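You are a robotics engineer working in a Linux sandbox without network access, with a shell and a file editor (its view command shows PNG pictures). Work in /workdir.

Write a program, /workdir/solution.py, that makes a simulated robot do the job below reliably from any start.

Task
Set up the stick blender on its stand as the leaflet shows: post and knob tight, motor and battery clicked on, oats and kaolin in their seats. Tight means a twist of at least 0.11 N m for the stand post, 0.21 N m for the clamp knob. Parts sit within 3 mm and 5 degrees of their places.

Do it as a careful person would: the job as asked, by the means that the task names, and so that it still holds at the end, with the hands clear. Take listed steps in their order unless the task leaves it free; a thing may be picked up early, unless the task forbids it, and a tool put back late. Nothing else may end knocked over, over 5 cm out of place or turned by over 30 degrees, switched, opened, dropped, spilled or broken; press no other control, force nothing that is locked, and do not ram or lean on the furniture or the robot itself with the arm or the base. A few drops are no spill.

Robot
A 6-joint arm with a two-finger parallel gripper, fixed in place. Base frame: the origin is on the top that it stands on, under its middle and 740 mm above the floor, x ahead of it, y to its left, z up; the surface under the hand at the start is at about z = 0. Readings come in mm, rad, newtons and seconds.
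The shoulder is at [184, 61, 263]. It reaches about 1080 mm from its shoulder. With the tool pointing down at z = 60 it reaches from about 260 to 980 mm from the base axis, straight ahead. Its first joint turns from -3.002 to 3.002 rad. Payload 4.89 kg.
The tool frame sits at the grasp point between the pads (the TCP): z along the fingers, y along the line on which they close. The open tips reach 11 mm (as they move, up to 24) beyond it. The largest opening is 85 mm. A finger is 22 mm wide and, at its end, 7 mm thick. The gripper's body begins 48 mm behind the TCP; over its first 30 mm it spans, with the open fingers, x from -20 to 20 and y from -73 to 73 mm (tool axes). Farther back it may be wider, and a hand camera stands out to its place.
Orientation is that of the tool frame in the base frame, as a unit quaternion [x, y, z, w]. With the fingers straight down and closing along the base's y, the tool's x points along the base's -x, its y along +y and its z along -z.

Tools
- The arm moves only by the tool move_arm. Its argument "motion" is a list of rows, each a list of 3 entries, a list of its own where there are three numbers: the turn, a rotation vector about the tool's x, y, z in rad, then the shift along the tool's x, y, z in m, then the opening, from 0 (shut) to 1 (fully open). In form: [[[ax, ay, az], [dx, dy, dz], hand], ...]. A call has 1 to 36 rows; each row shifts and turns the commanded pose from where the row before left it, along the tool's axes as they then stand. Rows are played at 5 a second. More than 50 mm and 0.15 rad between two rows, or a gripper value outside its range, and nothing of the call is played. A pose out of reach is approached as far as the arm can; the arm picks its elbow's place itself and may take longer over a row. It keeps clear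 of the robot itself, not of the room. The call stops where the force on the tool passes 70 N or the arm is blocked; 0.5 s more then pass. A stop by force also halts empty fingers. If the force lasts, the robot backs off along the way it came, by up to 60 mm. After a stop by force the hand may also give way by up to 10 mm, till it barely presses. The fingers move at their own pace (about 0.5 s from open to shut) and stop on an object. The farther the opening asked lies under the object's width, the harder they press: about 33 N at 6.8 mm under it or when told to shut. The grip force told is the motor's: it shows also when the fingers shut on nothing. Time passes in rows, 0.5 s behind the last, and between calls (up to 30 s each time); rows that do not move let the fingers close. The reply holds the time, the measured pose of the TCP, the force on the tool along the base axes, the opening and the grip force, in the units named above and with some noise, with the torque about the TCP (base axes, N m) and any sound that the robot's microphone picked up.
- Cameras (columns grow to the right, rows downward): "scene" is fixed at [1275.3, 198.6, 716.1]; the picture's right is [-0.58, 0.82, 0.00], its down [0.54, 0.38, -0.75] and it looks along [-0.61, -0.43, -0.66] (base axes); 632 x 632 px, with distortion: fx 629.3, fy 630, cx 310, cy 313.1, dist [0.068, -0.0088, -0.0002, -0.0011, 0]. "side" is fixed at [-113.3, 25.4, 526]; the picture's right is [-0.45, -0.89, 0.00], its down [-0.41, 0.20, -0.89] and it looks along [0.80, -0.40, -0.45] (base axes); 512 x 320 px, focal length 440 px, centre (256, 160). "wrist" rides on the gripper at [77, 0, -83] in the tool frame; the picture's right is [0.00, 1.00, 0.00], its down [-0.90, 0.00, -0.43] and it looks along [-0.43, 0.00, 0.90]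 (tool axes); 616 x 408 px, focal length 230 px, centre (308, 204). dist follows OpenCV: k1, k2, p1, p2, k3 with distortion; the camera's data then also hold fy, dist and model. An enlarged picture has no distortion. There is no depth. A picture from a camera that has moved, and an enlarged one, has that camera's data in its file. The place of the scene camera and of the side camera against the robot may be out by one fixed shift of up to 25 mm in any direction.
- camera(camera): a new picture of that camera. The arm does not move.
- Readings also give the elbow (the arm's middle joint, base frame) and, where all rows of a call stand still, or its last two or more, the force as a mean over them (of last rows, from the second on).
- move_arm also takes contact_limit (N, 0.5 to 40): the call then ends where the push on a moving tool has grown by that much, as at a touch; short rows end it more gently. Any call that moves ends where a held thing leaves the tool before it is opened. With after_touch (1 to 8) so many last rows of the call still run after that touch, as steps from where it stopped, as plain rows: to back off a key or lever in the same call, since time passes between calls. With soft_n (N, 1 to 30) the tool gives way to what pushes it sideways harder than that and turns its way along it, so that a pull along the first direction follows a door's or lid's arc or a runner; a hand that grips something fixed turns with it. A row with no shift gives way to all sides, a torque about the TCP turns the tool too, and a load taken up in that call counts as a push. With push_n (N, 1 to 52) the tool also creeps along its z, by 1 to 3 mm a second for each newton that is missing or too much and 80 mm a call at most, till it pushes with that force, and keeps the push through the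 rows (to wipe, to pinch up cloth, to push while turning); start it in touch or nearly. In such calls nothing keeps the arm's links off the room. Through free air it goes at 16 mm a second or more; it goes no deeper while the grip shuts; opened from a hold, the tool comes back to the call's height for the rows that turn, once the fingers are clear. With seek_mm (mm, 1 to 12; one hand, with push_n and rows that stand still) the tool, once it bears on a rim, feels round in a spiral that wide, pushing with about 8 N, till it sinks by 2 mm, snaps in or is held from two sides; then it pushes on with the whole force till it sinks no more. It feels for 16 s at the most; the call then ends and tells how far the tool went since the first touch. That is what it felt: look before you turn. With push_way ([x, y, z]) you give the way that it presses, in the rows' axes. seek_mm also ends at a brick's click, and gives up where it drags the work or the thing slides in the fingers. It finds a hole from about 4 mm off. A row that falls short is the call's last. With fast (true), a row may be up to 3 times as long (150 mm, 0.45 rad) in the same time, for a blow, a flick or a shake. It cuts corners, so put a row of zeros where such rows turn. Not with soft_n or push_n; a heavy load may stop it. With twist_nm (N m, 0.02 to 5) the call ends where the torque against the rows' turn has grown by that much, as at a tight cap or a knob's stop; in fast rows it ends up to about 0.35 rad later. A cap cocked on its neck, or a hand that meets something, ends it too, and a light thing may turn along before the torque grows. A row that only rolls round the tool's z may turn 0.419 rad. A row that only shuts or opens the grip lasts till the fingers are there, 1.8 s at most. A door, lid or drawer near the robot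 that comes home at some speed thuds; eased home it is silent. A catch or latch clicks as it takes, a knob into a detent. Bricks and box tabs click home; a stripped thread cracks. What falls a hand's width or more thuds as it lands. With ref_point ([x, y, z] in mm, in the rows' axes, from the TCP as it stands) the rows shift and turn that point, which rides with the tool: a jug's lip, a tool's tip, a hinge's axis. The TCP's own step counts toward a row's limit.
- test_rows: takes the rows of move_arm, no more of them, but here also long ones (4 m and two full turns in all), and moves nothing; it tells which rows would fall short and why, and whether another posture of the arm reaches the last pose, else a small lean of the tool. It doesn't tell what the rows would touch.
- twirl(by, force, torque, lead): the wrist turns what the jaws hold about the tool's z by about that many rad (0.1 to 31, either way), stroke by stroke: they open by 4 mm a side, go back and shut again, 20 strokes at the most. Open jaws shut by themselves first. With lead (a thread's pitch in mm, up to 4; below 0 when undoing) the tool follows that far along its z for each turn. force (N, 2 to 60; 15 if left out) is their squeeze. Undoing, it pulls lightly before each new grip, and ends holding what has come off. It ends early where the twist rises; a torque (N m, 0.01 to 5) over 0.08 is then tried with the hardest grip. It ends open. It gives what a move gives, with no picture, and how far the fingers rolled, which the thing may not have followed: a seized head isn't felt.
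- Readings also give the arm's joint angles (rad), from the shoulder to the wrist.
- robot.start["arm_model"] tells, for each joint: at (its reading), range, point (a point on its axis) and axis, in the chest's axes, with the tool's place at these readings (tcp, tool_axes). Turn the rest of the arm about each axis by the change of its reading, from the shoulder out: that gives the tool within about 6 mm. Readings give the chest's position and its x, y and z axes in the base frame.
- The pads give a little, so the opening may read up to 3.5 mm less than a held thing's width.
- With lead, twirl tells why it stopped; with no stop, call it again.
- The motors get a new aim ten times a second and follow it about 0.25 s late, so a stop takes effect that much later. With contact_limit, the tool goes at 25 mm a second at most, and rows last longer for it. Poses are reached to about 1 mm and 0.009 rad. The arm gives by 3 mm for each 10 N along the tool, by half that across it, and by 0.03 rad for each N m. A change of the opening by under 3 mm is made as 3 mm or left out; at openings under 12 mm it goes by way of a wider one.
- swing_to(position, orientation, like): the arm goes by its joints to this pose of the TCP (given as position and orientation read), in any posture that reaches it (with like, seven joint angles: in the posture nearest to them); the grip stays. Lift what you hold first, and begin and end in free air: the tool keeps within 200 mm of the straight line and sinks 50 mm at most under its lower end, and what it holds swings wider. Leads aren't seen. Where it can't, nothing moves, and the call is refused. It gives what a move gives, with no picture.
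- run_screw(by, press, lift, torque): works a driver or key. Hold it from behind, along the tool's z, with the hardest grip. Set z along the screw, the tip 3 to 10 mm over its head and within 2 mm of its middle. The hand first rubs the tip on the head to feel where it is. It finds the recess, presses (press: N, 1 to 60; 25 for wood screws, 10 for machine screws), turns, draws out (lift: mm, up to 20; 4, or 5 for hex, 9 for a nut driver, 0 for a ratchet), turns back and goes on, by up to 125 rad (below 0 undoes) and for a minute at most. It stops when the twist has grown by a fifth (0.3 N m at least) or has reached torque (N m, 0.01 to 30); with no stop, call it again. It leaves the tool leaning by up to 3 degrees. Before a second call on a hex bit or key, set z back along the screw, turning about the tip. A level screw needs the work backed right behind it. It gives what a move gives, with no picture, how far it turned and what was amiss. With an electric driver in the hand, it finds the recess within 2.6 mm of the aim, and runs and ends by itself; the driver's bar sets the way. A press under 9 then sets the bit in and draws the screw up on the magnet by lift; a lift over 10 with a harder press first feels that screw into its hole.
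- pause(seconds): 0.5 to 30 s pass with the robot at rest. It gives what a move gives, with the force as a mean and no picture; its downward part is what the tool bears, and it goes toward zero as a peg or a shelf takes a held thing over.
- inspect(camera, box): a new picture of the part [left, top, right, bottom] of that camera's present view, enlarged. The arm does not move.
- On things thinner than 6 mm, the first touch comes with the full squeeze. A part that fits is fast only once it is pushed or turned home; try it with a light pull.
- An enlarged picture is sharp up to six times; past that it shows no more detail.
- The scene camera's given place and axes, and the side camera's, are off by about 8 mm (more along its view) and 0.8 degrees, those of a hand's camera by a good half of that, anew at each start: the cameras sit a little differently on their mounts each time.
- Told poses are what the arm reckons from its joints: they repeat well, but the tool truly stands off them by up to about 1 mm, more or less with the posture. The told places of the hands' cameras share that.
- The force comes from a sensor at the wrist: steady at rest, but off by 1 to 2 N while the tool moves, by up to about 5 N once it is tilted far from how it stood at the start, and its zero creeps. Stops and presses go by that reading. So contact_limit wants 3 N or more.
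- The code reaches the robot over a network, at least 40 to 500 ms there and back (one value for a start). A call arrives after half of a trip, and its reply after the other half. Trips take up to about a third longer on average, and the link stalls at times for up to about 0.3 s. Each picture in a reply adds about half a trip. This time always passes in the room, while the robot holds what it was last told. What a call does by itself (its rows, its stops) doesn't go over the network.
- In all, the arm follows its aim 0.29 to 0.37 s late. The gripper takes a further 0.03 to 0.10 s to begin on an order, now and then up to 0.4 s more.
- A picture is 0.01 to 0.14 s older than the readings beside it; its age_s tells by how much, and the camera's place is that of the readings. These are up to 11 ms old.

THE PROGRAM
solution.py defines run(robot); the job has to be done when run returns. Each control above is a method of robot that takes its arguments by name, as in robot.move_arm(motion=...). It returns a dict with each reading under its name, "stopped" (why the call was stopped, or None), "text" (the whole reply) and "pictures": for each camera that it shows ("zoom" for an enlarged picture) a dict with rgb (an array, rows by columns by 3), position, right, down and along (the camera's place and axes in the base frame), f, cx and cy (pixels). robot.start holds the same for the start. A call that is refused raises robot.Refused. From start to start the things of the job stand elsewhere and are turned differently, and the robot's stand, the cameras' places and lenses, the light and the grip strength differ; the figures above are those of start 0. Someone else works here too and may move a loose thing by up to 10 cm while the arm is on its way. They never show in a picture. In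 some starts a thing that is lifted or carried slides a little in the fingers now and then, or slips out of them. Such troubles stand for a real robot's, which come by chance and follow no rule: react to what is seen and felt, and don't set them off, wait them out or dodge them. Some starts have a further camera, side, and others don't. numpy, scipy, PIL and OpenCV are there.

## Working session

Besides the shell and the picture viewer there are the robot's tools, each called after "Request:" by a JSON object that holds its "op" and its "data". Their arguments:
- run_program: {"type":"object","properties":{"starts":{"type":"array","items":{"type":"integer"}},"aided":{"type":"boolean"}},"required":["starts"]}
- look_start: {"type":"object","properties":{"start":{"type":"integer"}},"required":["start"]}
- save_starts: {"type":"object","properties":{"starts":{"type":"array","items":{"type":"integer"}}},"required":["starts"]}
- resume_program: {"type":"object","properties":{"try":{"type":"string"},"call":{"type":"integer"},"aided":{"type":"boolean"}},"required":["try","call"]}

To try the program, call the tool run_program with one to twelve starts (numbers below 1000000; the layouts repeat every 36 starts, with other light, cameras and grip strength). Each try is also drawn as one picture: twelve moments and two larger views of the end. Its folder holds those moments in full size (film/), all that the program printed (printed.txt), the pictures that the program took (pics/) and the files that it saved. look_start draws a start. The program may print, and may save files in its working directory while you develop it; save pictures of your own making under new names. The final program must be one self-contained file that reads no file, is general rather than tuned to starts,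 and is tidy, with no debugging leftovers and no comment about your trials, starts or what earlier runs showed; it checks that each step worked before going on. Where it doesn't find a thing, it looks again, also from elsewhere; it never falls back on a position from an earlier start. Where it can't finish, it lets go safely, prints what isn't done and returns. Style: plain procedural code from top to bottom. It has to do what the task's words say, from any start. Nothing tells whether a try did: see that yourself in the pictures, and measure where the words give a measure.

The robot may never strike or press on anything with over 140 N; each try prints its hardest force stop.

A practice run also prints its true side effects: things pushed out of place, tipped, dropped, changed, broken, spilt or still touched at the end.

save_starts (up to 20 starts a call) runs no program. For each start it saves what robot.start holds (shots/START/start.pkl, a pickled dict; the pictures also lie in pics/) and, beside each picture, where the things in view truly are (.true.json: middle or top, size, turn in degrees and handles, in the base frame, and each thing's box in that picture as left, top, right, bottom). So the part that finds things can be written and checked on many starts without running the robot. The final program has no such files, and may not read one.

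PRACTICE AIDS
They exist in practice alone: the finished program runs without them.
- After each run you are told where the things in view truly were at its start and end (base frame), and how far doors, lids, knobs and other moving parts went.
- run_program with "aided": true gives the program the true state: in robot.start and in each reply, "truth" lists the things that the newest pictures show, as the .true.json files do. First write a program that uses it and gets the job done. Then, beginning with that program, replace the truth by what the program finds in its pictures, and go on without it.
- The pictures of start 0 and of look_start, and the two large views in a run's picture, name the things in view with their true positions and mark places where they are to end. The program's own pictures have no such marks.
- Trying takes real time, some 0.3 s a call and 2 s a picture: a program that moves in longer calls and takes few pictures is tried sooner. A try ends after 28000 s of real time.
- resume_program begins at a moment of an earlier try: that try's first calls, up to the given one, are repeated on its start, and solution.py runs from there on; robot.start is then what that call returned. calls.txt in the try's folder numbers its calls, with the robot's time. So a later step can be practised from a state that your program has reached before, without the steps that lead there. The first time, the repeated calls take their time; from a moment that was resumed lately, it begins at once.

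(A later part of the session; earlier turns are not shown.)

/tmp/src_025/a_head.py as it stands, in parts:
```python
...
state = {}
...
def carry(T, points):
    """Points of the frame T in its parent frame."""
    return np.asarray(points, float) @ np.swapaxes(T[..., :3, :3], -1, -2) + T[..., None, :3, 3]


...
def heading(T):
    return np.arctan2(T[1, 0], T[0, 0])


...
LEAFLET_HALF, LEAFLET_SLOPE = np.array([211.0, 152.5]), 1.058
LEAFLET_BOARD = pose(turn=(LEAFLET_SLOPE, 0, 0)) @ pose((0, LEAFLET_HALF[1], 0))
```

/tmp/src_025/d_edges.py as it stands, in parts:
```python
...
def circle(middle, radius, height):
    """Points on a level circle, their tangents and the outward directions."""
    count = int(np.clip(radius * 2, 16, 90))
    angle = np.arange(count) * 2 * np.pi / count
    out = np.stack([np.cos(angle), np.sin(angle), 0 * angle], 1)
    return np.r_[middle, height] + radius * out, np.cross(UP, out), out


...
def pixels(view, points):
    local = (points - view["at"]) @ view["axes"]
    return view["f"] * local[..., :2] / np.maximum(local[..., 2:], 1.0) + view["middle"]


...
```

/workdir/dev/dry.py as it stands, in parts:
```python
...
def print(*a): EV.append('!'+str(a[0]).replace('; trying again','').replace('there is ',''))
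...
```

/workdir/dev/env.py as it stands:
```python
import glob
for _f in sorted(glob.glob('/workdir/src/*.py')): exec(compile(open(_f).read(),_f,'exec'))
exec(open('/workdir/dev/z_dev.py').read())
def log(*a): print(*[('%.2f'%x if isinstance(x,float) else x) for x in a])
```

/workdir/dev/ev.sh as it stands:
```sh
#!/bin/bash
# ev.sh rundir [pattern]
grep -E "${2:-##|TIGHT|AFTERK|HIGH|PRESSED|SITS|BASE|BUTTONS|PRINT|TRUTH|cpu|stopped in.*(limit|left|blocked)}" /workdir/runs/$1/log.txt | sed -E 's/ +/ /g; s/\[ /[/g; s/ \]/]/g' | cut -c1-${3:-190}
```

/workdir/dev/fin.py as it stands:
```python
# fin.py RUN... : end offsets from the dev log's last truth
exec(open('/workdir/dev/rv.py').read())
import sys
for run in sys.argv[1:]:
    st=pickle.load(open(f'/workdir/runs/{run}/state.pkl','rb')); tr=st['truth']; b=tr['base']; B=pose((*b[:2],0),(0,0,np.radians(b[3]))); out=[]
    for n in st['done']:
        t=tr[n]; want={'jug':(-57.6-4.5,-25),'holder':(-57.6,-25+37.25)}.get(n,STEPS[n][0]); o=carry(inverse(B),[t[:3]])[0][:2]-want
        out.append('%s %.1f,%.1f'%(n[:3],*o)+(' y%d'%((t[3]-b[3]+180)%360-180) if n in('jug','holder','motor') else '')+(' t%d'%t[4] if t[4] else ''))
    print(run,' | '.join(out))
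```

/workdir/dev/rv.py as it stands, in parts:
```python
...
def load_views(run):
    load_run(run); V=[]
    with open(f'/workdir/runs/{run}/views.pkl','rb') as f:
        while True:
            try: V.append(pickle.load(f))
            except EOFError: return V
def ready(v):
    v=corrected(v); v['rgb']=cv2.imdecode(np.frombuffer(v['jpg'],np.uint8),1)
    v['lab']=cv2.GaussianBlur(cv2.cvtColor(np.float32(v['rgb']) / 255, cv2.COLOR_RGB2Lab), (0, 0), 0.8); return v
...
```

Request:
{"op": "run_program", "data": {"starts": [93,123,115,112,86,58,59,120,74,81], "aided": true}}

```text
start 93: the program ran to its end; ended at 1425 s after 575 calls; force stops 0; side effects: none; picture: runs/025_start93/film.png
truly, at the start (base frame, mm): blender stand base middle [580.0, -346.0, 15.0], turned 175.0 degrees; blending jug middle [927.0, -382.0, 60.0], turned 112.0 degrees; stand blender shaft middle [824.0, -213.0, 90.0], turned 148.0 degrees; splash lid middle [367.0, -411.0, 17.0], turned -171.0 degrees; holder arm middle [485.0, -157.0, 7.0], turned -1.0 degrees; oats dose jar middle [267.0, -528.0, 28.0], turned -22.0 degrees; kaolin dose jar middle [326.0, -278.0, 28.0], turned -120.0 degrees; stand post middle [669.0, -172.0, 13.0], turned -29.0 degrees; clamp knob middle [358.0, -121.0, 11.0], turned -113.0 degrees; blender motor middle [781.0, -347.0, 23.0], turned -148.0 degrees; battery pack middle [248.0, -361.0, 22.0], turned -86.0 degrees
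truly, at the end (base frame, mm): blender stand base middle [580.0, -346.0, 15.0], turned 175.0 degrees; blending jug middle [646.0, -327.0, 76.0], turned 175.0 degrees; stand blender shaft middle [641.0, -326.0, 110.0], turned 141.0 degrees; splash lid middle [641.0, -326.0, 147.0], turned -131.0 degrees; holder arm middle [637.0, -363.0, 171.0], turned 175.0 degrees; oats dose jar middle [503.0, -304.0, 44.0], turned 78.0 degrees; kaolin dose jar middle [496.0, -386.0, 44.0], turned -125.0 degrees; stand post middle [633.0, -411.0, 104.0], turned 91.0 degrees; clamp knob middle [633.0, -411.0, 189.0], turned -162.0 degrees; blender motor middle [641.0, -326.0, 244.0], turned 176.0 degrees; battery pack middle [641.0, -326.0, 313.0], turned -46.0 degrees
the post has left the fingers; trying again
The blender is set up.

start 123: the program ran to its end; ended at 1386 s after 521 calls; force stops 0; side effects: none; picture: runs/025_start123/film.png
truly, at the start (base frame, mm): blender stand base middle [237.0, -635.0, 15.0], turned -134.0 degrees; blending jug middle [354.0, -850.0, 60.0], turned 137.0 degrees; stand blender shaft middle [490.0, -601.0, 90.0], turned 172.0 degrees; splash lid middle [38.0, -543.0, 17.0], turned 139.0 degrees; holder arm middle [144.0, -488.0, 7.0], turned -139.0 degrees; oats dose jar middle [-119.0, -641.0, 28.0], turned 46.0 degrees; kaolin dose jar middle [211.0, -326.0, 28.0], turned -106.0 degrees; stand post middle [249.0, -438.0, 13.0], turned -143.0 degrees; clamp knob middle [406.0, -472.0, 11.0], turned 53.0 degrees; blender motor middle [398.0, -679.0, 23.0], turned -164.0 degrees; battery pack middle [103.0, -308.0, 22.0], turned 79.0 degrees
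truly, at the end (base frame, mm): blender stand base middle [238.0, -635.0, 15.0], turned -134.0 degrees; blending jug middle [263.0, -573.0, 76.0], turned -134.0 degrees; stand blender shaft middle [260.0, -576.0, 110.0], turned 142.0 degrees; splash lid middle [259.0, -576.0, 147.0], turned 110.0 degrees; holder arm middle [286.0, -602.0, 171.0], turned -134.0 degrees; oats dose jar middle [155.0, -667.0, 44.0], turned -179.0 degrees; kaolin dose jar middle [214.0, -724.0, 44.0], turned -120.0 degrees; stand post middle [321.0, -636.0, 104.0], turned 32.0 degrees; clamp knob middle [321.0, -636.0, 189.0], turned 54.0 degrees; blender motor middle [260.0, -576.0, 244.0], turned -134.0 degrees; battery pack middle [260.0, -576.0, 313.0], turned 80.0 degrees
truly, parts that move: light switch rocker turns from -7 (shut) to 7 (open) degrees: 7 at the start, 7 to 7 on the way, 7 at the end
The blender is set up.

start 115: the program ran to its end; ended at 1602 s after 683 calls; force stops 0; side effects: none; picture: runs/025_start115/film.png
truly, at the start (base frame, mm): blender stand base middle [811.0, -332.0, 15.0], turned -177.0 degrees; blending jug middle [1064.0, -353.0, 60.0], turned -33.0 degrees; stand blender shaft middle [954.0, -144.0, 90.0], turned 179.0 degrees; splash lid middle [580.0, -413.0, 17.0], turned 180.0 degrees; holder arm middle [608.0, -267.0, 7.0], turned 179.0 degrees; oats dose jar middle [458.0, -491.0, 28.0], turned -107.0 degrees; kaolin dose jar middle [485.0, -224.0, 28.0], turned 17.0 degrees; stand post middle [701.0, -129.0, 13.0], turned 26.0 degrees; clamp knob middle [649.0, -637.0, 11.0], turned 79.0 degrees; blender motor middle [767.0, -156.0, 23.0], turned 34.0 degrees; battery pack middle [497.0, -141.0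, 22.0], turned -57.0 degrees; letter a block middle [355.0, -183.0, 12.0], turned 180.0 degrees; letter t block middle [300.0, -183.0, 12.0], turned 180.0 degrees; letter n block middle [355.0, -248.0, 12.0], turned -90.0 degrees; letter l block middle [300.0, -248.0, 12.0], turned 0.0 degrees
truly, at the end (base frame, mm): blender stand base middle [809.0, -335.0, 15.0], turned -178.0 degrees; blending jug middle [872.0, -308.0, 76.0], turned -178.0 degrees; stand blender shaft middle [866.0, -308.0, 110.0], turned 164.0 degrees; splash lid middle [866.0, -309.0, 147.0], turned -163.0 degrees; holder arm middle [866.0, -345.0, 171.0], turned -178.0 degrees; oats dose jar middle [727.0, -300.0, 44.0], turned 15.0 degrees; kaolin dose jar middle [730.0, -382.0, 44.0], turned -11.0 degrees; stand post middle [868.0, -393.0, 104.0], turned -111.0 degrees; clamp knob middle [868.0, -393.0, 189.0], turned 80.0 degrees; blender motor middle [866.0, -308.0, 244.0], turned -178.0 degrees; battery pack middle [866.0, -308.0, 313.0], turned 4.0 degrees
truly, parts that move: light switch rocker turns from -7 (shut) to 7 (open) degrees: 7 at the start, 7 to 7 on the way, 7 at the end
the post has left the fingers; trying again
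the post does not come up; trying again
the post does not come up; trying again
the post does not come up; trying again
the post does not come up; trying again
the post does not come up; trying again
The blender is set up.

start 112: the program ran to its end; ended at 1230 s after 397 calls; force stops 0; side effects: none; picture: runs/025_start112/film.png
truly, at the start (base frame, mm): blender stand base middle [633.0, -282.0, 15.0], turned -93.0 degrees; blending jug middle [859.0, -326.0, 60.0], turned -164.0 degrees; stand blender shaft middle [807.0, -128.0, 90.0], turned -157.0 degrees; splash lid middle [417.0, -412.0, 17.0], turned -178.0 degrees; holder arm middle [454.0, -304.0, 7.0], turned 94.0 degrees; oats dose jar middle [280.0, -288.0, 28.0], turned 37.0 degrees; kaolin dose jar middle [452.0, -225.0, 28.0], turned 162.0 degrees; stand post middle [304.0, -464.0, 13.0], turned 145.0 degrees; clamp knob middle [523.0, -106.0, 11.0], turned -22.0 degrees; blender motor middle [947.0, -76.0, 23.0], turned -151.0 degrees; battery pack middle [385.0, 3.0, 22.0], turned -75.0 degrees
truly, at the end (base frame, mm): blender stand base middle [633.0, -282.0, 15.0], turned -93.0 degrees; blending jug middle [802.0, -215.0, 44.0], turned -105.0 degrees; stand blender shaft middle [807.0, -128.0, 90.0], turned -157.0 degrees; splash lid middle [417.0, -412.0, 17.0], turned -178.0 degrees; holder arm middle [454.0, -304.0, 7.0], turned 94.0 degrees; oats dose jar middle [280.0, -288.0, 28.0], turned 37.0 degrees; kaolin dose jar middle [452.0, -225.0, 28.0], turned 162.0 degrees; stand post middle [696.0, -228.0, 104.0], turned -114.0 degrees; clamp knob middle [523.0, -106.0, 11.0], turned -22.0 degrees; blender motor middle [947.0, -76.0, 23.0],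 turned -151.0 degrees; battery pack middle [385.0, 3.0, 22.0], turned -75.0 degrees
truly, parts that move: light switch rocker turns from -7 (shut) to 7 (open) degrees: 7 at the start, 7 to 7 on the way, 7 at the end
the post has left the fingers; trying again
the jug has left the fingers; trying again
the jug is not to be found; trying again
the jug is not to be found; trying again
the jug is not to be found; trying again
the jug is not to be found; trying again
the jug is not to be found; trying again
the jug is not to be found; trying again
Stopped: the jug could not be put on
Not done: jug, shaft, lid, holder, knob, motor, battery, oats, kaolin

start 86: the program ran to its end; ended at 279 s after 102 calls; force stops 0; side effects: none; picture: runs/025_start86/film.png
truly, at the start (base frame, mm): blender stand base middle [766.0, -147.0, 15.0], turned 74.0 degrees; blending jug middle [1006.0, -332.0, 60.0], turned 144.0 degrees; stand blender shaft middle [926.0, -152.0, 90.0], turned 177.0 degrees; splash lid middle [566.0, -356.0, 17.0], turned 171.0 degrees; holder arm middle [579.0, -194.0, 7.0], turned 23.0 degrees; oats dose jar middle [419.0, -336.0, 28.0], turned -160.0 degrees; kaolin dose jar middle [392.0, -224.0, 28.0], turned -161.0 degrees; stand post middle [436.0, -505.0, 13.0], turned 82.0 degrees; clamp knob middle [585.0, -32.0, 11.0], turned -105.0 degrees; blender motor middle [1063.0, -67.0, 23.0], turned -124.0 degrees; battery pack middle [365.0, -96.0, 22.0], turned -180.0 degrees; letter a block middle [305.0, -133.0, 12.0], turned 180.0 degrees; letter n block middle [305.0, -198.0, 12.0], turned -90.0 degrees
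truly, at the end (base frame, mm): blender stand base middle [766.0, -147.0, 15.0], turned 74.0 degrees; blending jug middle [1006.0, -332.0, 60.0], turned 144.0 degrees; stand blender shaft middle [926.0, -152.0, 90.0], turned 177.0 degrees; splash lid middle [566.0, -356.0, 17.0], turned 171.0 degrees; holder arm middle [579.0, -194.0, 7.0], turned 23.0 degrees; oats dose jar middle [419.0, -336.0, 28.0], turned -160.0 degrees; kaolin dose jar middle [392.0, -224.0, 28.0], turned -161.0 degrees; stand post middle [436.0, -505.0, 13.0], turned 82.0 degrees; clamp knob middle [585.0, -32.0, 11.0], turned -105.0 degrees; blender motor middle [1063.0, -67.0, 23.0], turned -124.0 degrees; battery pack middle [365.0, -96.0, 22.0], turned -180.0 degrees; soap stamp leaflet middle [135.0, -467.0, 133.0], turned 180.0 degrees
Stopped: the motor is not to be found
Not done: post, jug, shaft, lid, holder, knob, motor, battery, oats, kaolin

start 58: the program ran to its end; ended at 1650 s after 642 calls; force stops 0; side effects: none; picture: runs/025_start58/film.png
truly, at the start (base frame, mm): blender stand base middle [776.0, -267.0, 15.0], turned -172.0 degrees; blending jug middle [1002.0, -307.0, 60.0], turned 96.0 degrees; stand blender shaft middle [958.0, -142.0, 90.0], turned 163.0 degrees; splash lid middle [546.0, -361.0, 17.0], turned 96.0 degrees; holder arm middle [723.0, -95.0, 7.0], turned -76.0 degrees; oats dose jar middle [404.0, -373.0, 28.0], turned -125.0 degrees; kaolin dose jar middle [560.0, -109.0, 28.0], turned 68.0 degrees; stand post middle [426.0, -182.0, 13.0], turned 6.0 degrees; clamp knob middle [554.0, -223.0, 11.0], turned -78.0 degrees; blender motor middle [1019.0, -48.0, 23.0], turned -11.0 degrees; battery pack middle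 [296.0, -289.0, 22.0], turned -35.0 degrees; letter a block middle [305.0, -133.0, 12.0], turned 180.0 degrees; letter n block middle [305.0, -198.0, 12.0], turned -90.0 degrees; letter t block middle [250.0, -133.0, 12.0], turned 180.0 degrees
truly, at the end (base frame, mm): blender stand base middle [776.0, -267.0, 15.0], turned -172.0 degrees; blending jug middle [835.0, -234.0, 76.0], turned -171.0 degrees; stand blender shaft middle [829.0, -235.0, 110.0], turned 153.0 degrees; splash lid middle [829.0, -235.0, 147.0], turned 122.0 degrees; holder arm middle [835.0, -272.0, 171.0], turned -172.0 degrees; oats dose jar middle [692.0, -241.0, 44.0], turned -147.0 degrees; kaolin dose jar middle [703.0, -323.0, 44.0], turned 46.0 degrees; stand post middle [841.0, -319.0, 104.0], turned 29.0 degrees; clamp knob middle [841.0, -319.0, 189.0], turned -99.0 degrees; blender motor middle [829.0, -235.0, 244.0], turned -173.0 degrees; battery pack middle [829.0, -235.0, 313.0], turned -87.0 degrees
truly, parts that move: light switch rocker turns from -7 (shut) to 7 (open) degrees: 7 at the start, 7 to 7 on the way, 7 at the end
the post has left the fingers; trying again
The blender is set up.

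start 59: the program ran to its end; ended at 1439 s after 547 calls; force stops 0; side effects: none; picture: runs/025_start59/film.png
truly, at the start (base frame, mm): blender stand base middle [751.0, -307.0, 15.0], turned -11.0 degrees; blending jug middle [988.0, -469.0, 60.0], turned 73.0 degrees; stand blender shaft middle [951.0, -216.0, 90.0], turned 171.0 degrees; splash lid middle [519.0, -404.0, 17.0], turned -177.0 degrees; holder arm middle [476.0, -282.0, 7.0], turned 80.0 degrees; oats dose jar middle [405.0, -125.0, 28.0], turned -89.0 degrees; kaolin dose jar middle [299.0, -364.0, 28.0], turned -1.0 degrees; stand post middle [591.0, -304.0, 13.0], turned -4.0 degrees; clamp knob middle [595.0, -151.0, 11.0], turned -170.0 degrees; blender motor middle [901.0, -95.0, 23.0], turned -65.0 degrees; battery pack middle [366.0, -252.0, 22.0], turned 90.0 degrees
truly, at the end (base frame, mm): blender stand base middle [751.0, -306.0, 15.0], turned -11.0 degrees; blending jug middle [685.0, -319.0, 76.0], turned -11.0 degrees; stand blender shaft middle [690.0, -319.0, 110.0], turned 148.0 degrees; splash lid middle [690.0, -320.0, 147.0], turned -159.0 degrees; holder arm middle [696.0, -283.0, 171.0], turned -11.0 degrees; oats dose jar middle [823.0, -357.0, 44.0], turned -131.0 degrees; kaolin dose jar middle [840.0, -276.0, 44.0], turned 64.0 degrees; stand post middle [706.0, -237.0, 104.0], turned -144.0 degrees; clamp knob middle [706.0, -237.0, 189.0], turned 120.0 degrees; blender motor middle [690.0, -319.0, 244.0], turned -6.0 degrees; battery pack middle [690.0, -319.0, 313.0], turned 96.0 degrees
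The blender is set up.

start 120: the program ran to its end; ended at 1397 s after 544 calls; force stops 0; side effects: none; picture: runs/025_start120/film.png
truly, at the start (base frame, mm): blender stand base middle [766.0, -321.0, 15.0], turned 179.0 degrees; blending jug middle [1023.0, -434.0, 60.0], turned 103.0 degrees; stand blender shaft middle [903.0, -136.0, 90.0], turned -176.0 degrees; splash lid middle [553.0, -362.0, 17.0], turned 88.0 degrees; holder arm middle [435.0, -135.0, 7.0], turned 101.0 degrees; oats dose jar middle [434.0, -525.0, 28.0], turned 35.0 degrees; kaolin dose jar middle [428.0, -292.0, 28.0], turned 92.0 degrees; stand post middle [429.0, -359.0, 16.0], turned -91.0 degrees; clamp knob middle [511.0, -223.0, 11.0], turned 168.0 degrees; blender motor middle [1016.0, -86.0, 23.0], turned -47.0 degrees; battery pack middle [712.0, -126.0, 22.0], turned 112.0 degrees; letter a block middle [305.0, -183.0, 12.0], turned 180.0 degrees; letter t block middle [250.0, -183.0, 12.0], turned 180.0 degrees; letter n block middle [305.0, -248.0, 12.0], turned -90.0 degrees; letter l block middle [250.0, -248.0, 12.0], turned 0.0 degrees
truly, at the end (base frame, mm): blender stand base middle [766.0, -321.0, 15.0], turned 179.0 degrees; blending jug middle [830.0, -298.0, 76.0], turned 179.0 degrees; stand blender shaft middle [825.0, -297.0, 110.0], turned 168.0 degrees; splash lid middle [825.0, -298.0, 147.0], turned 101.0 degrees; holder arm middle [823.0, -334.0, 171.0], turned 178.0 degrees; oats dose jar middle [685.0, -284.0, 44.0], turned 154.0 degrees; kaolin dose jar middle [685.0, -366.0, 44.0], turned 76.0 degrees; stand post middle [822.0, -382.0, 104.0], turned 119.0 degrees; clamp knob middle [822.0, -382.0, 189.0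], turned 137.0 degrees; blender motor middle [825.0, -297.0, 244.0], turned 179.0 degrees; battery pack middle [825.0, -297.0, 313.0], turned 112.0 degrees
truly, parts that move: light switch rocker turns from -7 (shut) to 7 (open) degrees: 7 at the start, 7 to 7 on the way, 7 at the end; door lever turns from 0 (shut) to 40 (open) degrees: -0 at the start, -0 to -0 on the way, -0 at the end
The blender is set up.

start 74: the program ran to its end; ended at 253 s after 94 calls; force stops 0; side effects: none; picture: runs/025_start74/film.png
truly, at the start (base frame, mm): blender stand base middle [600.0, -336.0, 15.0], turned 177.0 degrees; blending jug middle [850.0, -335.0, 60.0], turned 168.0 degrees; stand blender shaft middle [686.0, -104.0, 90.0], turned 143.0 degrees; splash lid middle [377.0, -411.0, 17.0], turned 178.0 degrees; holder arm middle [348.0, -221.0, 7.0], turned 95.0 degrees; oats dose jar middle [164.0, -363.0, 28.0], turned 73.0 degrees; kaolin dose jar middle [536.0, -78.0, 28.0], turned 101.0 degrees; stand post middle [374.0, -144.0, 13.0], turned 154.0 degrees; clamp knob middle [565.0, -184.0, 11.0], turned -49.0 degrees; blender motor middle [922.0, -86.0, 23.0], turned 30.0 degrees; battery pack middle [379.0, -302.0, 22.0], turned 59.0 degrees
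truly, at the end (base frame, mm): blender stand base middle [600.0, -336.0, 15.0], turned 177.0 degrees; blending jug middle [850.0, -335.0, 60.0], turned 168.0 degrees; stand blender shaft middle [686.0, -104.0, 90.0], turned 143.0 degrees; splash lid middle [377.0, -411.0, 17.0], turned 178.0 degrees; holder arm middle [348.0, -221.0, 7.0], turned 95.0 degrees; oats dose jar middle [164.0, -363.0, 28.0], turned 73.0 degrees; kaolin dose jar middle [536.0, -78.0, 28.0], turned 101.0 degrees; stand post middle [681.0, -188.0, 13.0], turned -57.0 degrees; clamp knob middle [566.0, -184.0, 11.0], turned -48.0 degrees; blender motor middle [922.0, -86.0, 23.0], turned 30.0 degrees; battery pack middle [379.0, -302.0, 22.0], turned 59.0 degrees
truly, parts that move: light switch rocker turns from -7 (shut) to 7 (open) degrees: 7 at the start, 7 to 7 on the way, 7 at the end
the post met something on its way to the table; trying again
there is no room to put the post down; trying again
there is no room to put the post down; trying again
there is no room to put the post down; trying again
there is no room to put the post down; trying again
there is no room to put the post down; trying again
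there is no room to put the post down; trying again
Stopped: the post could not be put on
there is no room to put the post down
Not done: post, jug, shaft, lid, holder, knob, motor, battery, oats, kaolin

start 81: the program ran to its end; ended at 174 s after 64 calls; force stops 1, the hardest at 79 N; side effects: none; picture: runs/025_start81/film.png
truly, at the start (base frame, mm): blender stand base middle [638.0, -251.0, 15.0], turned 4.0 degrees; blending jug middle [866.0, -323.0, 60.0], turned 71.0 degrees; stand blender shaft middle [856.0, -168.0, 90.0], turned -178.0 degrees; splash lid middle [430.0, -363.0, 17.0], turned 180.0 degrees; holder arm middle [405.0, -235.0, 7.0], turned 96.0 degrees; oats dose jar middle [325.0, -465.0, 28.0], turned -85.0 degrees; kaolin dose jar middle [345.0, -139.0, 28.0], turned 99.0 degrees; stand post middle [241.0, -313.0, 13.0], turned -74.0 degrees; clamp knob middle [491.0, -87.0, 11.0], turned -130.0 degrees; blender motor middle [731.0, -59.0, 23.0], turned 152.0 degrees; battery pack middle [598.0, -111.0, 22.0], turned 115.0 degrees; letter a block middle [205.0, -133.0, 12.0], turned 180.0 degrees; letter n block middle [205.0, -198.0, 12.0], turned -90.0 degrees; blender stand leaflet middle [655.0, -542.0, 133.0], turned 180.0 degrees
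truly, at the end (base frame, mm): blender stand base middle [638.0, -251.0, 15.0], turned 4.0 degrees; blending jug middle [866.0, -323.0, 60.0], turned 71.0 degrees; stand blender shaft middle [856.0, -168.0, 90.0], turned -178.0 degrees; splash lid middle [430.0, -363.0, 17.0], turned 180.0 degrees; holder arm middle [405.0, -235.0, 7.0], turned 96.0 degrees; oats dose jar middle [325.0, -465.0, 28.0], turned -85.0 degrees; kaolin dose jar middle [345.0, -139.0, 28.0], turned 99.0 degrees; stand post middle [241.0, -313.0, 13.0], turned -74.0 degrees; clamp knob middle [491.0, -87.0, 11.0], turned -130.0 degrees; blender motor middle [731.0, -59.0, 23.0], turned 152.0 degrees; battery pack middle [598.0, -111.0, 22.0], turned 115.0 degrees
Stopped: the arm was stopped on its way
Not done: post, jug, shaft, lid, holder, knob, motor, battery, oats, kaolin
```

```bash
cd /workdir; cat dev/lg.sh; dev/lg.sh 025_start81 100 175 170 | tail -32
```

```text
#!/bin/bash
# lg.sh RUN t0 t1 [width] [exclude]
awk -v a=$2 -v b=$3 '$1+0>=a && $1+0<=b' /workdir/runs/$1/log.txt | grep -vE "${5:-SETTLE|plan .* None}" | sed -E 's/ +/ /g; s/\[ /[/g; s/ \]/]/g; s/ T \[[^]]*\]//; s/the commanded pose is now//' | cut -c1-${4:-170}
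 108.0 travel<go_to_see [748.8 366.6 247.1] F [1.02, 0.61, 0.68] w 85.20 
 108.0 confirm jug up sure 0.73 at [772.2 567.37 0.] yaw 27 from [759. 544. 0.] share/col 0.22 0.28
 117.7 travel<go_to_see [841.4 -303. 306.8] F [-0.1, -0.83, -0.46] w 85.20 
 117.7 confirm jug up sure 0.55 at [897.61 -330.45 0.] yaw -171 from [919. -316. 0.] share/col 0.16 0.35
 125.8 travel<go_to_see [587.5 -122.4 246.1] F [-0.01, 0.55, 1.38] w 85.20 
 125.8 confirm knob up sure 1.61 at [490.94 -86.61 12.] yaw 0 from [491. -88. 12.] share/col 0.68 0.95
 130.4 travel<go_to_see [246.7 -401.9 274.4] F [0.04, 0.71, 1.43] w 85.20 
 130.4 confirm oats up sure 0.87 at [158.37 -408.11 30.] yaw 0 from [171. -408. 30.] share/col 0.36 0.30
 130.4 confirm oats up sure 0.06 at [125.05 -388.35 30.] yaw 0 from [131. -380. 30.] share/col 0.32 0.02
 130.4 confirm oats up sure 0.73 at [171.4 -385.73 30.] yaw 0 from [183. -380. 30.] share/col 0.31 0.23
 139.3 travel<go_to_see [669. -138.6 259.6] F [1.45, 0.14, -0.3] w 85.20 
 139.3 confirm motor lying sure 1.84 at [738.89 -64.02 23.] yaw -28 from [743. -64. 23.] share/col 0.77 0.77
 143.5 travel<go_to_see [392.1 -246.1 264.6] F [-0.41, 0.07, -0.11] w 85.20 
 143.5 confirm holder up sure 1.85 at [441.19 -231.03 0.] yaw 96 from [439. -228. 0.] share/col 0.78 0.84
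 146.7 travel<go_to_see [517.2 -182.5 258.8] F [0.95, -0.17, -0.81] w 85.20 
 146.7 confirm battery up sure 1.85 at [597.94 -111.39 24.] yaw 0 from [595. -116. 24.] share/col 0.78 0.91
 150.6 travel<go_to_see [710.5 -274.9 277.3] F [1.25, 0.08, -1.15] w 85.20 
 150.6 confirm shaft up sure 1.53 at [855.49 -168.09 150.] yaw 0 from [851. -168. 150.] share/col 0.73 0.46
 150.6 TRUTH soap stamp leaflet [35. -467. 133. 180. 0.] -> [-13. -456. 133. 179. 0.]
 156.8 travel<go_to_see [154.7 -493.2 251.5] F [0.18, 0.35, 0.43] w 85.20 
 156.8 confirm post lying sure 0.18 at [199.53 -386.89 13.27] yaw -180 from [143. -392. 13.27] share/col 0.34 0.05
 156.8 confirm post lying sure 0.73 at [183.28 -379.77 13.27] yaw -175 from [187. -392. 13.27] share/col 0.42 0.22
 156.8 TRUTH soap stamp leaflet [-13. -456. 133. 179. 0.] -> [14. -474. 133. 175. 0.]
 171.9 travel<go_to_see [260.4 -552.9 256.3] F [0.8, 0.9, 1.1] w 85.20 stopped in row 5: the force on the tool passed its limit at 79 N (the readi stops so far: 1, the ha
 171.9 PRINT Stopped: the arm was stopped on its way
 174.5 travel<clear_off [223.2 -458.9 482.8] F [0.03, 1.17, 0.81] w 85.20 stops so far: 1, the hardest at 79 N
 174.5 PRINT Not done: post, jug, shaft, lid, holder, knob, motor, battery, oats, kaolin
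 174.5 cpu 85.59
```

```bash
cd /workdir; for s in 93 123 115 112 86 58 59 120 74 81; do echo $s $(grep -c "leant" runs/025_start$s/log.txt) $(grep -o "hardest press.*" runs/025_start$s/log.txt | tail -1); done; python3 dev/fin.py 025_start{93,123,115,58,59,120}
```

```text
93 0
123 0
115 1
112 0
86 0
58 0
59 1
120 0
74 0
81 0
025_start93 pos -0.9,0.1 | jug -2.0,0.3 y0 | sha -1.4,-0.2 | lid -1.4,-0.2 | hol -0.7,-0.3 y0 | kno -0.9,0.1 | mot -1.4,-0.2 y1 | bat -1.4,-0.2 | oat -0.2,0.9 | kao -0.4,1.1
025_start123 pos 0.7,0.4 | jug 0.1,-0.1 y0 | sha -0.1,-0.2 | lid 0.6,-0.9 | hol 0.5,-0.6 y0 | kno 0.7,0.4 | mot -0.1,-0.2 y0 | bat -0.1,-0.2 | oat 0.1,-1.5 | kao 0.1,-1.5
025_start115 pos 0.7,0.0 | jug -1.8,0.2 y0 | sha -0.3,0.0 | lid -0.3,1.0 | hol 1.0,-0.3 y0 | kno 0.7,0.0 | mot -0.3,0.0 y0 | bat -0.3,0.0 | oat 0.1,-1.8 | kao -0.0,-1.9
025_start58 pos 0.5,0.5 | jug -0.9,0.5 y1 | sha 0.7,0.7 | lid 0.7,0.7 | hol -0.1,0.9 y0 | kno 0.5,0.5 | mot 0.7,0.7 y-1 | bat 0.7,0.7 | oat -1.0,-1.4 | kao -0.5,-0.8
025_start59 pos 0.3,-0.9 | jug -0.2,-0.4 y0 | sha 0.2,0.6 | lid 0.4,-0.4 | hol -0.8,-0.2 y0 | kno 0.3,-0.9 | mot 0.2,0.6 y5 | bat 0.2,0.6 | oat -0.2,-0.3 | kao 1.0,0.3
025_start120 pos 0.5,0.0 | jug -1.5,0.9 y0 | sha -1.0,-0.0 | lid -1.0,1.0 | hol 0.4,-0.2 y-1 | kno 0.5,0.0 | mot -1.0,-0.0 y0 | bat -1.0,-0.0 | oat 1.0,0.4 | kao -0.4,0.3
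```

```bash
cd /workdir; cat > dev/t_ov.py <<'E'
exec(open('/workdir/dev/rv.py').read())
import sys
V=load_views(sys.argv[1]); ims=[]
for v in [v for v in V if v['who']=='overlook'][:6]:
    v=ready(v); im=v['rgb'][:,:,::-1].copy()
    for l in state['leaflets']:
        c=carry(l@LEAFLET_BOARD,np.array([(-1,-1,0),(1,-1,0),(1,1,0),(-1,1,0)])*(*LEAFLET_HALF,0))
        if ((c-v['at'])@v['axes'][:,2]>20).all(): cv2.polylines(im,[np.int32(pixels(v,c))],True,(0,0,255),2)
    T,h=state['table']; c=carry(T,np.vstack([np.linspace(a,b,60) for a,b in zip(*[np.roll(np.array([(-1,-1,0),(1,-1,0),(1,1,0),(-1,1,0)])*(*h,0),k,0) for k in(0,1)])]))
    for p in pixels(v,c[(c-v['at'])@v['axes'][:,2]>20]): cv2.circle(im,tuple(np.int32(np.clip(p,-999,9999))),2,(255,0,0),-1)
    ims.append(cv2.resize(im,(410,272),interpolation=cv2.INTER_AREA))
while len(ims)<6: ims.append(0*ims[0])
print([(l[:2,3],round(np.degrees(heading(l)))) for l in state['leaflets']],state['table'][0][:2,3],np.degrees(heading(state['table'][0])),state['table'][1],state.get('wood'))
cv2.imwrite('/tmp/b.png',np.vstack([np.hstack(ims[:3]),np.hstack(ims[3:])]))
E
python3 dev/t_ov.py 025_start81
```

```text
[] [710. 200.] 0.0 [587. 612.] [4.91 0.12 0.25]
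```

View /tmp/b.png

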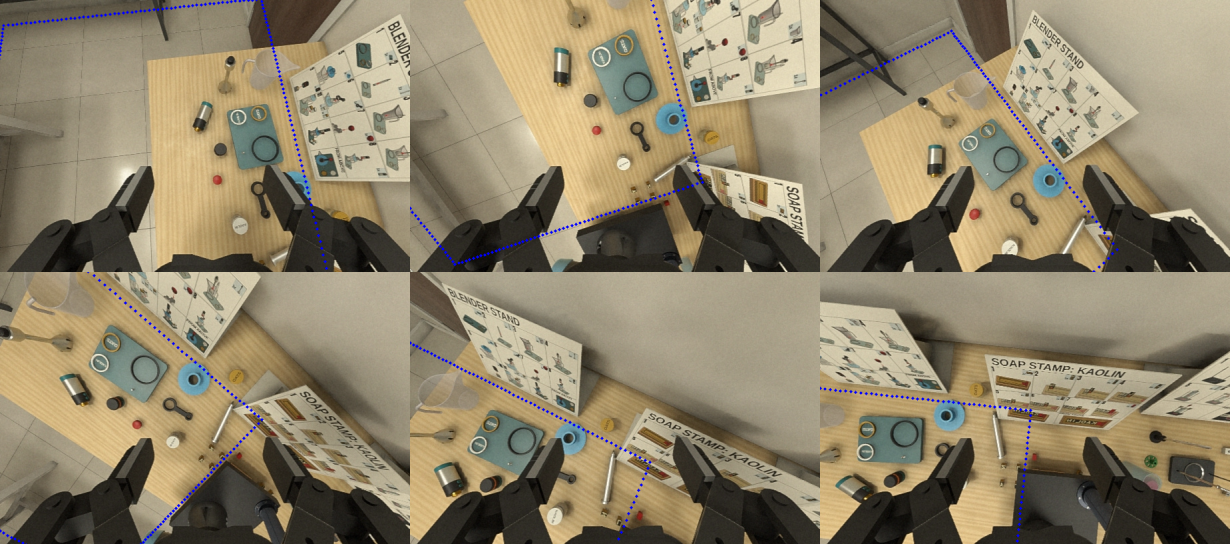

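```bash
cd /workdir; python3 dev/t_ov.py 025_start86; dev/ev.sh 025_start86 "confirm (motor|jug)|##|PRINT" 150 | head -20
```

```text
[(array([ 761.8 , -447.12]), -180), (array([ 132.68, -371.97]), -180)] [ 267.5 -247.5] 89.99999999999999 [399.5 859.5] [5.05 0.13 0.26]
 106.9 confirm jug up sure 2.39 at [1001.7 -328.54 0.] yaw 145 from [1012. -335. 0.] share/col 0.73 0.72
 129.2 confirm motor lying sure 0.63 at [1011.52 -107.91 23.] yaw -157 from [1012. -99. 23.] share/col 0.26 0.50
 134.5 confirm motor lying sure 0.58 at [325.57 -112.42 23.] yaw -148 from [332. -119. 23.] share/col 0.25 0.41
 134.5 confirm motor lying sure 0.46 at [401.18 -69.54 23.] yaw 27 from [392. -83. 23.] share/col 0.19 0.39
 134.5 confirm motor up sure 0.44 at [368.36 -102.19 48.] yaw 0 from [384. -95. 48.] share/col 0.22 0.13
 143.3 confirm motor up sure 0.02 at [-291.36 -614.65 48.] yaw 0 from [-292. -627. 48.] share/col 0.25 0.01
 168.5 ## search_for motor
 209.2 confirm motor lying sure 0.47 at [1000.18 -111.02 23.] yaw -154 from [1012. -99. 23.] share/col 0.20 0.30
 218.4 confirm motor up sure -0.22 at [-288.22 -636.07 48.] yaw 0 from [-292. -627. 48.] share/col 0.12 0.28
 224.4 confirm motor up sure 0.40 at [562.86 -581.56 48.] yaw 0 from [548. -595. 48.] share/col 0.17 0.26
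 230.6 confirm motor up sure 0.34 at [547.87 -561.92 48.] yaw 0 from [548. -563. 48.] share/col 0.14 0.34
 261.2 confirm motor lying sure 0.51 at [997.74 -108.39 23.] yaw -160 from [1012. -95. 23.] share/col 0.22 0.28
 261.2 confirm motor up sure 0.25 at [1133.97 30.34 48.] yaw 0 from [1124. 17. 48.] share/col 0.10 0.18
 268.4 confirm motor up sure 0.34 at [568.86 -601.14 48.] yaw 0 from [560. -615. 48.] share/col 0.14 0.35
 275.0 confirm motor up sure 0.26 at [532.38 -545.61 48.] yaw 0 from [544. -555. 48.] share/col 0.11 0.35
 275.0 PRINT Stopped: the motor is not to be found
 279.3 PRINT Not done: post, jug, shaft, lid, holder, knob, motor, battery, oats, kaolin
```

View /tmp/b.png

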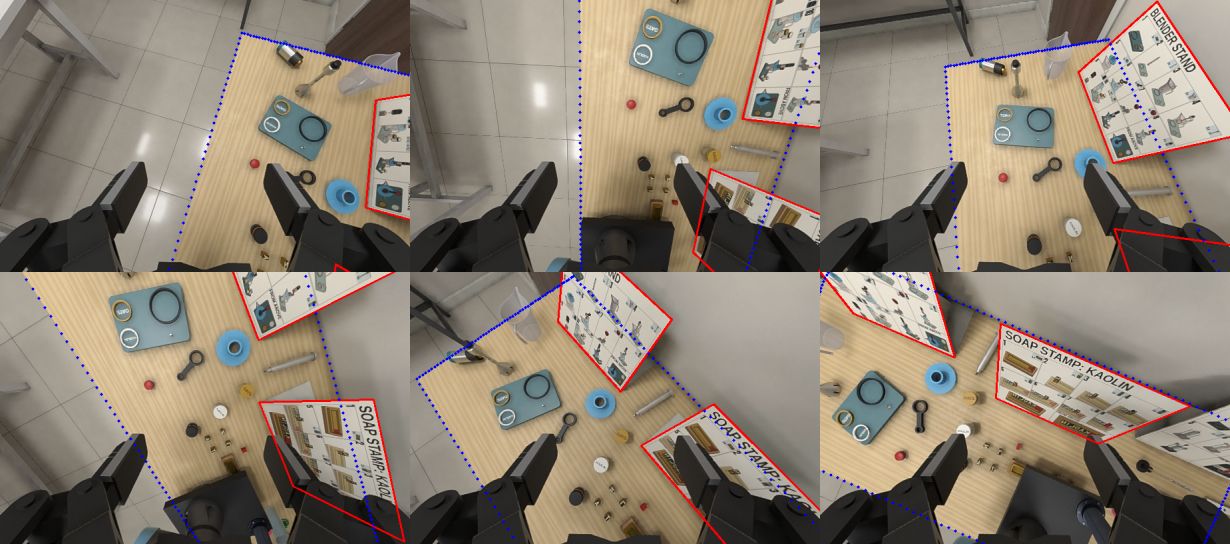

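```bash
cd /workdir; dev/lg.sh 025_start74 165 260 175 | grep -v "confirm" | head -48
```

```text
 167.3 move<approach [399.1 -156.2 57.8] F [1.85, -2.2, 0.46] w 37.20 
 167.3 fit on_table post share 0.74 at [453.77 -182.54 16.2] moved [0.07 -0.09 0.] turn [-0. -0. -0.01]
 169.4 move<settle [399.1 -156.2 57.8] F [1.79, -2.2, 0.54] w 37.20 
 170.7 move<settle [398.7 -156. 56.9] F [1.73, -2.35, 0.64] w 37.20 
 172.0 move<settle [399.7 -155.4 57.8] F [2.08, -2.37, 0.48] w 37.20 
 173.3 move<settle [399.1 -156.1 56.7] F [2.29, -2.46, 0.45] w 37.20 
 176.1 move<grasp [386. -149.2 29.3] F [2.08, -2.52, 0.72] w 37.20 
 177.2 set_opening<grasp [386. -149.1 29.2] F [2.04, -2.55, 0.84] w 30.00 
 178.7 set_opening<grasp [385.9 -149.2 29.2] F [1.93, -2.89, 0.87] w 22.10 
 181.5 move<grasp [385.8 -149.4 68.4] F [1.73, -2.3, -1.43] w 22.10 
 181.5 fit in_hand post share 0.63 at [454.23 -182.44 55.24] moved [-0.26 0.12 -0.07] turn [0. 0. 0.]
 181.5 fit in_hand post share 0.66 at [453.38 -182.44 54.56] moved [-1.1 0.12 -0.75] turn [-0.22 -0.48 -0.18]
 181.5 fit in_hand post share 0.65 at [453.05 -182.26 52.72] moved [-1.42 0.32 7.41] turn [-0.07 -0.17 -0.17]
 181.5 fit in_hand post share 0.63 at [452.7 -181.67 46.16] moved [-1.75 0.93 10.85] turn [0.85 1.76 -0.02]
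 181.5 fit in_hand post share 0.55 at [448.89 -178.7 22.13] moved [-5.55 3.92 -3.18] turn [3.46 7.2 0.33]
 181.5 fit in_hand post share 0.65 at [453.47 -182.47 55.03] moved [-1.03 0.07 -10.28] turn [-0.26 -0.55 -0.17]
 181.5 ## set_down
 186.6 travel<<genexpr> [487.7 -164.6 99.6] F [2.12, -2.01, -0.82] w 22.10 
 186.6 fit in_hand post share 0.68 at [552.98 -202.57 85.9] moved [-0.07 0.04 -0.16] turn [-0. -0. -0.]
 186.6 fit in_hand post share 0.69 at [552.62 -202.82 86.55] moved [-0.43 -0.21 0.49] turn [-0.21 -0.38 -0.16]
 188.5 move<lower [487.6 -164.6 99.6] F [1.7, -2.2, -1.1] w 22.10 
 193.1 move<lower [488.4 -165.5 35.9] F [1.8, -3.0, 1.1] w 22.10 stopped in row 17: the force on the tool changed by as much as was asked; t 
 193.1 fit in_hand post share 0.35 at [553.88 -204.04 21.76] moved [0.52 -0.3 -0.46] turn [0. -0. -0.]
 193.1 fit in_hand post share 0.64 at [552.65 -203.71 33.66] moved [-0.72 0.03 11.45] turn [-3.4 -5.86 -0.15]
 193.1 fit in_hand post share 0.63 at [552.66 -203.73 33.47] moved [-0.7 0.02 21.26] turn [-3.37 -5.8 -0.15]
 193.1 fit in_hand post share 0.63 at [552.71 -203.75 33.6] moved [-0.64 0. 31.38] turn [-3.37 -5.8 -0.15]
 193.1 fit in_hand post share 0.40 at [547.9 -199.01 -3.84] moved [-5.44 4.75 3.94] turn [0.19 0.34 0.23]
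 193.1 fit in_hand post share 0.64 at [552.74 -203.72 34.63] moved [-0.63 0.02 2.41] turn [-3.51 -6.05 -0.14]
 193.1 HIGH post 17.66
 197.4 move<set_down [488.2 -165.6 75.4] F [2.0, -2.0, -1.5] w 22.10 
 197.4 PRINT the post met something on its way to the table; trying again
 197.4 ## recover post
 199.1 recover<h [488.2 -165.5 75.8] F [1.79, -2.29, -1.44] w 22.10 
 199.1 fit in_hand post share 0.65 at [552.43 -203.5 73.65] moved [-0.05 0.03 -0.21] turn [-0. -0. -0.]
 199.1 fit in_hand post share 0.68 at [551.69 -203.39 73.49] moved [-0.8 0.14 -0.36] turn [-0.23 -0.44 -0.12]
 199.1 fit in_hand post share 0.67 at [551.59 -203.28 72.96] moved [-0.9 0.26 9.11] turn [-0.21 -0.4 -0.1]
 199.1 fit in_hand post share 0.67 at [551.54 -203.22 73.29] moved [-0.93 0.33 19.44] turn [-0.29 -0.52 -0.09]
 199.1 fit in_hand post share 0.47 at [549.29 -200.15 46.07] moved [-3.18 3.41 2.21] turn [2.61 4.61 0.37]
 199.1 fit in_hand post share 0.68 at [551.71 -203.26 74.72] moved [-0.77 0.26 -9.14] turn [-0.43 -0.77 -0.08]
 199.1 ## set_down
 199.1 PRINT there is no room to put the post down; trying again
 199.1 ## recover post
 204.2 recover<h [488.2 -165.5 75.8] F [1.79, -2.3, -1.43] w 22.10 
 204.2 fit in_hand post share 0.66 at [552.34 -203.55 73.49] moved [-0.09 0.05 -0.16] turn [0. -0. -0.]
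 204.2 fit in_hand post share 0.68 at [551.68 -203.47 72.73] moved [-0.75 0.14 -0.92] turn [-0.11 -0.22 -0.12]
 204.2 fit in_hand post share 0.67 at [551.52 -203.36 72.21] moved [-0.91 0.26 8.56] turn [-0.11 -0.22 -0.11]
 204.2 fit in_hand post share 0.67 at [551.47 -203.31 72.49] moved [-0.96 0.32 18.84] turn [-0.17 -0.33 -0.11]
 204.2 fit in_hand post share 0.47 at [549.53 -200.37 45.83] moved [-2.9 3.28 2.18] turn [2.82 4.98 0.4]
```

```bash
cd /workdir; dev/ev.sh 025_start115 "##|PRINT|TRUTH|left the tool|leant|confirm post|plan post pick|move<grasp.*stopped" 200 | head -36
```

```text
 147.3 confirm post lying sure 1.90 at [696.61 -130.81 13.27] yaw -154 from [688. -133. 13.27] share/col 0.80 0.72
 147.3 ## do_step post
 147.3 plan post pick [701.34 -128.52 30.48] [-0.26 -0.13 -0.96] place [640. -97.39 88.66] [0. 0.97 -0.26] 0.72
 147.3 plan post pick [640. -80. 136.] [0.08 -0.02 -1.] place [871.43 -388.71 152.] [0.08 -0.04 -1.] 0.94
 189.6 ## set_down
 213.4 plan post pick [640. -80. 136.] [0.08 -0.02 -1.] place [871.43 -388.71 152.] [0.08 -0.04 -1.] 1.23
 246.6 travel<<genexpr> [870.2 -388.3 219.6] F [1.15, -0.26, -0.72] T [0.0, 0.11, 0.0] w 9.20 stopped in row 19: the held thing left the tool; the commanded pose is now 
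 246.6 PRINT the post has left the fingers; trying again
 246.6 ## recover post
 253.5 ## search_for post
 259.7 ## at_seat post True
 259.7 plan post pick [871.13 -388.83 154.7] [0.08 -0.04 -1.] place [871.43 -388.71 152.] [0.08 -0.04 -1.] 0.75
 285.8 move<grasp [870.7 -390.4 154.7] F [0.3, -2.0, 0.1] T [0.11, 0.12, -0.01] w 21.60 stopped in row 3: the force on the tool changed by as much as was asked; th 
 292.6 PRINT the post does not come up; trying again
 292.6 ## recover post
 294.2 plan post pick [870.51 -390.2 154.6] [0.07 -0.06 -1.] place [871.43 -388.71 152.] [0.08 -0.04 -1.] 0.71
 316.1 move<grasp [869.2 -390.3 154.4] F [-0.4, -1.6, -0.6] T [-0.03, 0.16, -0.02] w 22.10 stopped in row 3: the force on the tool changed by as much as was asked; th 
 322.5 PRINT the post does not come up; trying again
 322.5 ## recover post
 324.1 plan post pick [869.83 -390.86 154.6] [0.06 -0.06 -1.] place [871.43 -388.71 152.] [0.08 -0.04 -1.] 0.69
 344.3 move<grasp [869.7 -391.8 154.1] F [-1.8, -0.1, 0.1] T [0.01, 0.07, 0.01] w 22.10 stopped in row 3: the force on the tool changed by as much as was asked; th 
 350.5 PRINT the post does not come up; trying again
 350.5 ## recover post
 352.1 plan post pick [869.78 -391.78 154.6] [0.07 -0.04 -1.] place [871.43 -388.71 152.] [0.08 -0.04 -1.] 0.78
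 373.7 move<grasp [869. -392. 155.3] F [-0.8, -1.6, 0.1] T [0.01, 0.13, -0.01] w 21.60 stopped in row 3: the force on the tool changed by as much as was asked; th 
 380.4 PRINT the post does not come up; trying again
 380.4 ## recover post
 382.0 plan post pick [869.08 -391.94 154.6] [0.07 -0.04 -1.] place [871.43 -388.71 152.] [0.08 -0.04 -1.] 0.74
 403.7 move<grasp [869.3 -392.3 154.4] F [0.4, -0.1, -0.3] T [0.02, 0.05, 0.0] w 21.60 stopped in row 3: the force on the tool changed by as much as was asked; th 
 409.9 PRINT the post does not come up; trying again
 409.9 ## recover post
 411.5 plan post pick [868.85 -392.02 154.6] [0.07 -0.04 -1.] place [871.43 -388.71 152.] [0.08 -0.04 -1.] 0.73
 433.9 ## stand_stays post False
 505.8 TRUTH post [869. -393. 108. -109. 0.] -> [869. -393. 104. 54. 0.]
 573.9 TRUTH base [811. -332. 15. -177. 0.] -> [809. -335. 15. -178. 0.]
 630.6 ## do_step jug
```

```bash
cd /workdir; grep -h -B1 "leant" runs/025_start{115,59}/log.txt | sed -E 's/ +/ /g; s/T \[[^]]*\]//' | cut -c1-190; dev/ev.sh 025_start59 "BUTTONS|plan motor pick|SITS motor|PRESSED|HIGH motor|TRUTH motor" 170;  dev/lg.sh 025_start59 1040 1160 150 | grep -E "in_hand motor|grasp" | head -14
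```

```text
1007.9 SETTLE left [ 0.2 -0.13 -0.49] [-3.05 1.23 -2.23] aim [ 0.89 -1.01 -1.36] [-0. 0. 0.]
1010.7 move<grasp [ 648.4 -636.3 26.3] F [0.93, 0.26, -0.4]  w 49.20 the forearm leant on something, up to 17 N
--
1411.6 PRESSED (8,) {'soft_n': 2} [ 837.12 -278.3 18.33] False
1419.8 press<h [ 840.3 -274.8 55.1] F [0.88, -0.98, 5.65]  w 47.90 stopped in row 9: it sank and bears again, or is held from two sides; the c the tool went since the first touch: [1.4, 0.2,
1053.7 plan motor pick [896.65 -86.71 25.9] [-0.11 0.24 -0.97] place [602.51 -98.55 48.78] [-0.84 -0.48 -0.26] 1.38
1053.7 plan motor pick [600. -100. 82.] [0. 0. -1.] place [689.71 -320.21 268.] [0. 0. -1.] 0.99
1113.5 HIGH motor 0.54
1134.4 BUTTONS -68.00 [601. -101. 58. 21. 0.]
1134.4 plan motor pick [600.8 -100.81 82.] [0. -0. -1.] place [689.71 -320.21 268.] [0. -0. -1.] 0.89
1187.1 HIGH motor 1.91
1191.6 PRESSED (12, 10) {} [689.89 -320.54 187.61] False
1194.6 PRESSED (22, 10) {} [690.34 -321.05 186.41] True
1196.6 PRESSED (22, 4) {} [690.34 -321.05 186.41] False
1198.8 PRESSED (2, 6) {} [689.89 -320.69 186.81] False
1208.1 SITS motor True [0.01 -0.65 -0.68] [-0.28 -0.11 -0.] pose [689.32 -320.25 185.32] truth [690. -320. 244. -8. 0.]
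1208.1 SITS motor True [0.01 -0.65 -0.68] [-0.28 -0.11 -0.] pose [689.32 -320.25 185.32] truth [690. -320. 244. -8. 0.]
1259.0 PRESSED (12, 10) {} [690.88 -320.33 294.6] False
1262.0 PRESSED (22, 10) {} [691.08 -320.73 291.3] True
1263.8 PRESSED (22, 4) {} [691.24 -320.75 291.3] False
1266.1 PRESSED (2, 6) {} [690.83 -320.21 291.61] False
1336.3 PRESSED (8,) {} [823.5 -358.59 20.48] False
1338.9 PRESSED (8,) {'soft_n': 2} [823.81 -357.83 15.98] False
1408.9 PRESSED (8,) {} [838.97 -277.75 21.21] False
1411.6 PRESSED (8,) {'soft_n': 2} [837.12 -278.3 18.33] False
1419.8 PRESSED (8,) {'seek_mm': 3} [838.4 -278.12 17.25] False
1438.5 SITS motor True [0.01 -0.65 -0.68] [-0.28 -0.11 -0.] pose [689.32 -320.25 185.32] truth [690. -319. 244. -6. 0.]
1082.2 move<grasp [897. -87.5 26.6] F [0.14, -0.34, 0.75] w 61.30 
1083.4 set_opening<grasp [897. -87.5 26.7] F [0.07, -0.37, 0.86] w 54.30 
1085.0 set_opening<grasp [897. -87.6 26.8] F [0.16, -0.48, 0.96] w 45.60 
1087.9 move<grasp [897.1 -86.3 66.4] F [-0.01, -0.26, -3.77] w 45.60 
1087.9 fit in_hand motor share 0.24 at [876.56 -41.44 62.89] moved [-0.05 0.1 0.05] turn [0. -0. -0.]
1087.9 fit in_hand motor share 0.31 at [879.79 -46.41 51.11] moved [3.18 -4.87 -11.74] turn [-4.86 -2.2 -0.33]
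1087.9 fit in_hand motor share 0.74 at [874.74 -42.22 43.76] moved [-1.81 -0.66 -9.08] turn [0.13 0.06 1.94]
1099.2 fit in_hand motor share 0.69 at [599.88 -99.12 68.93] moved [0.06 0.04 0.09] turn [-0. -0. -0.]
1099.2 fit in_hand motor share 0.69 at [599.94 -99.1 68.91] moved [0.12 0.06 0.07] turn [-0.01 -0.09 0.]
1157.9 move<grasp [600.6 -101.9 82.1] F [0.12, -0.11, -0.15] w 61.30 
1159.1 set_opening<grasp [600.6 -101.8 82.1] F [-0.04, -0.15, -0.09] w 54.00 
```

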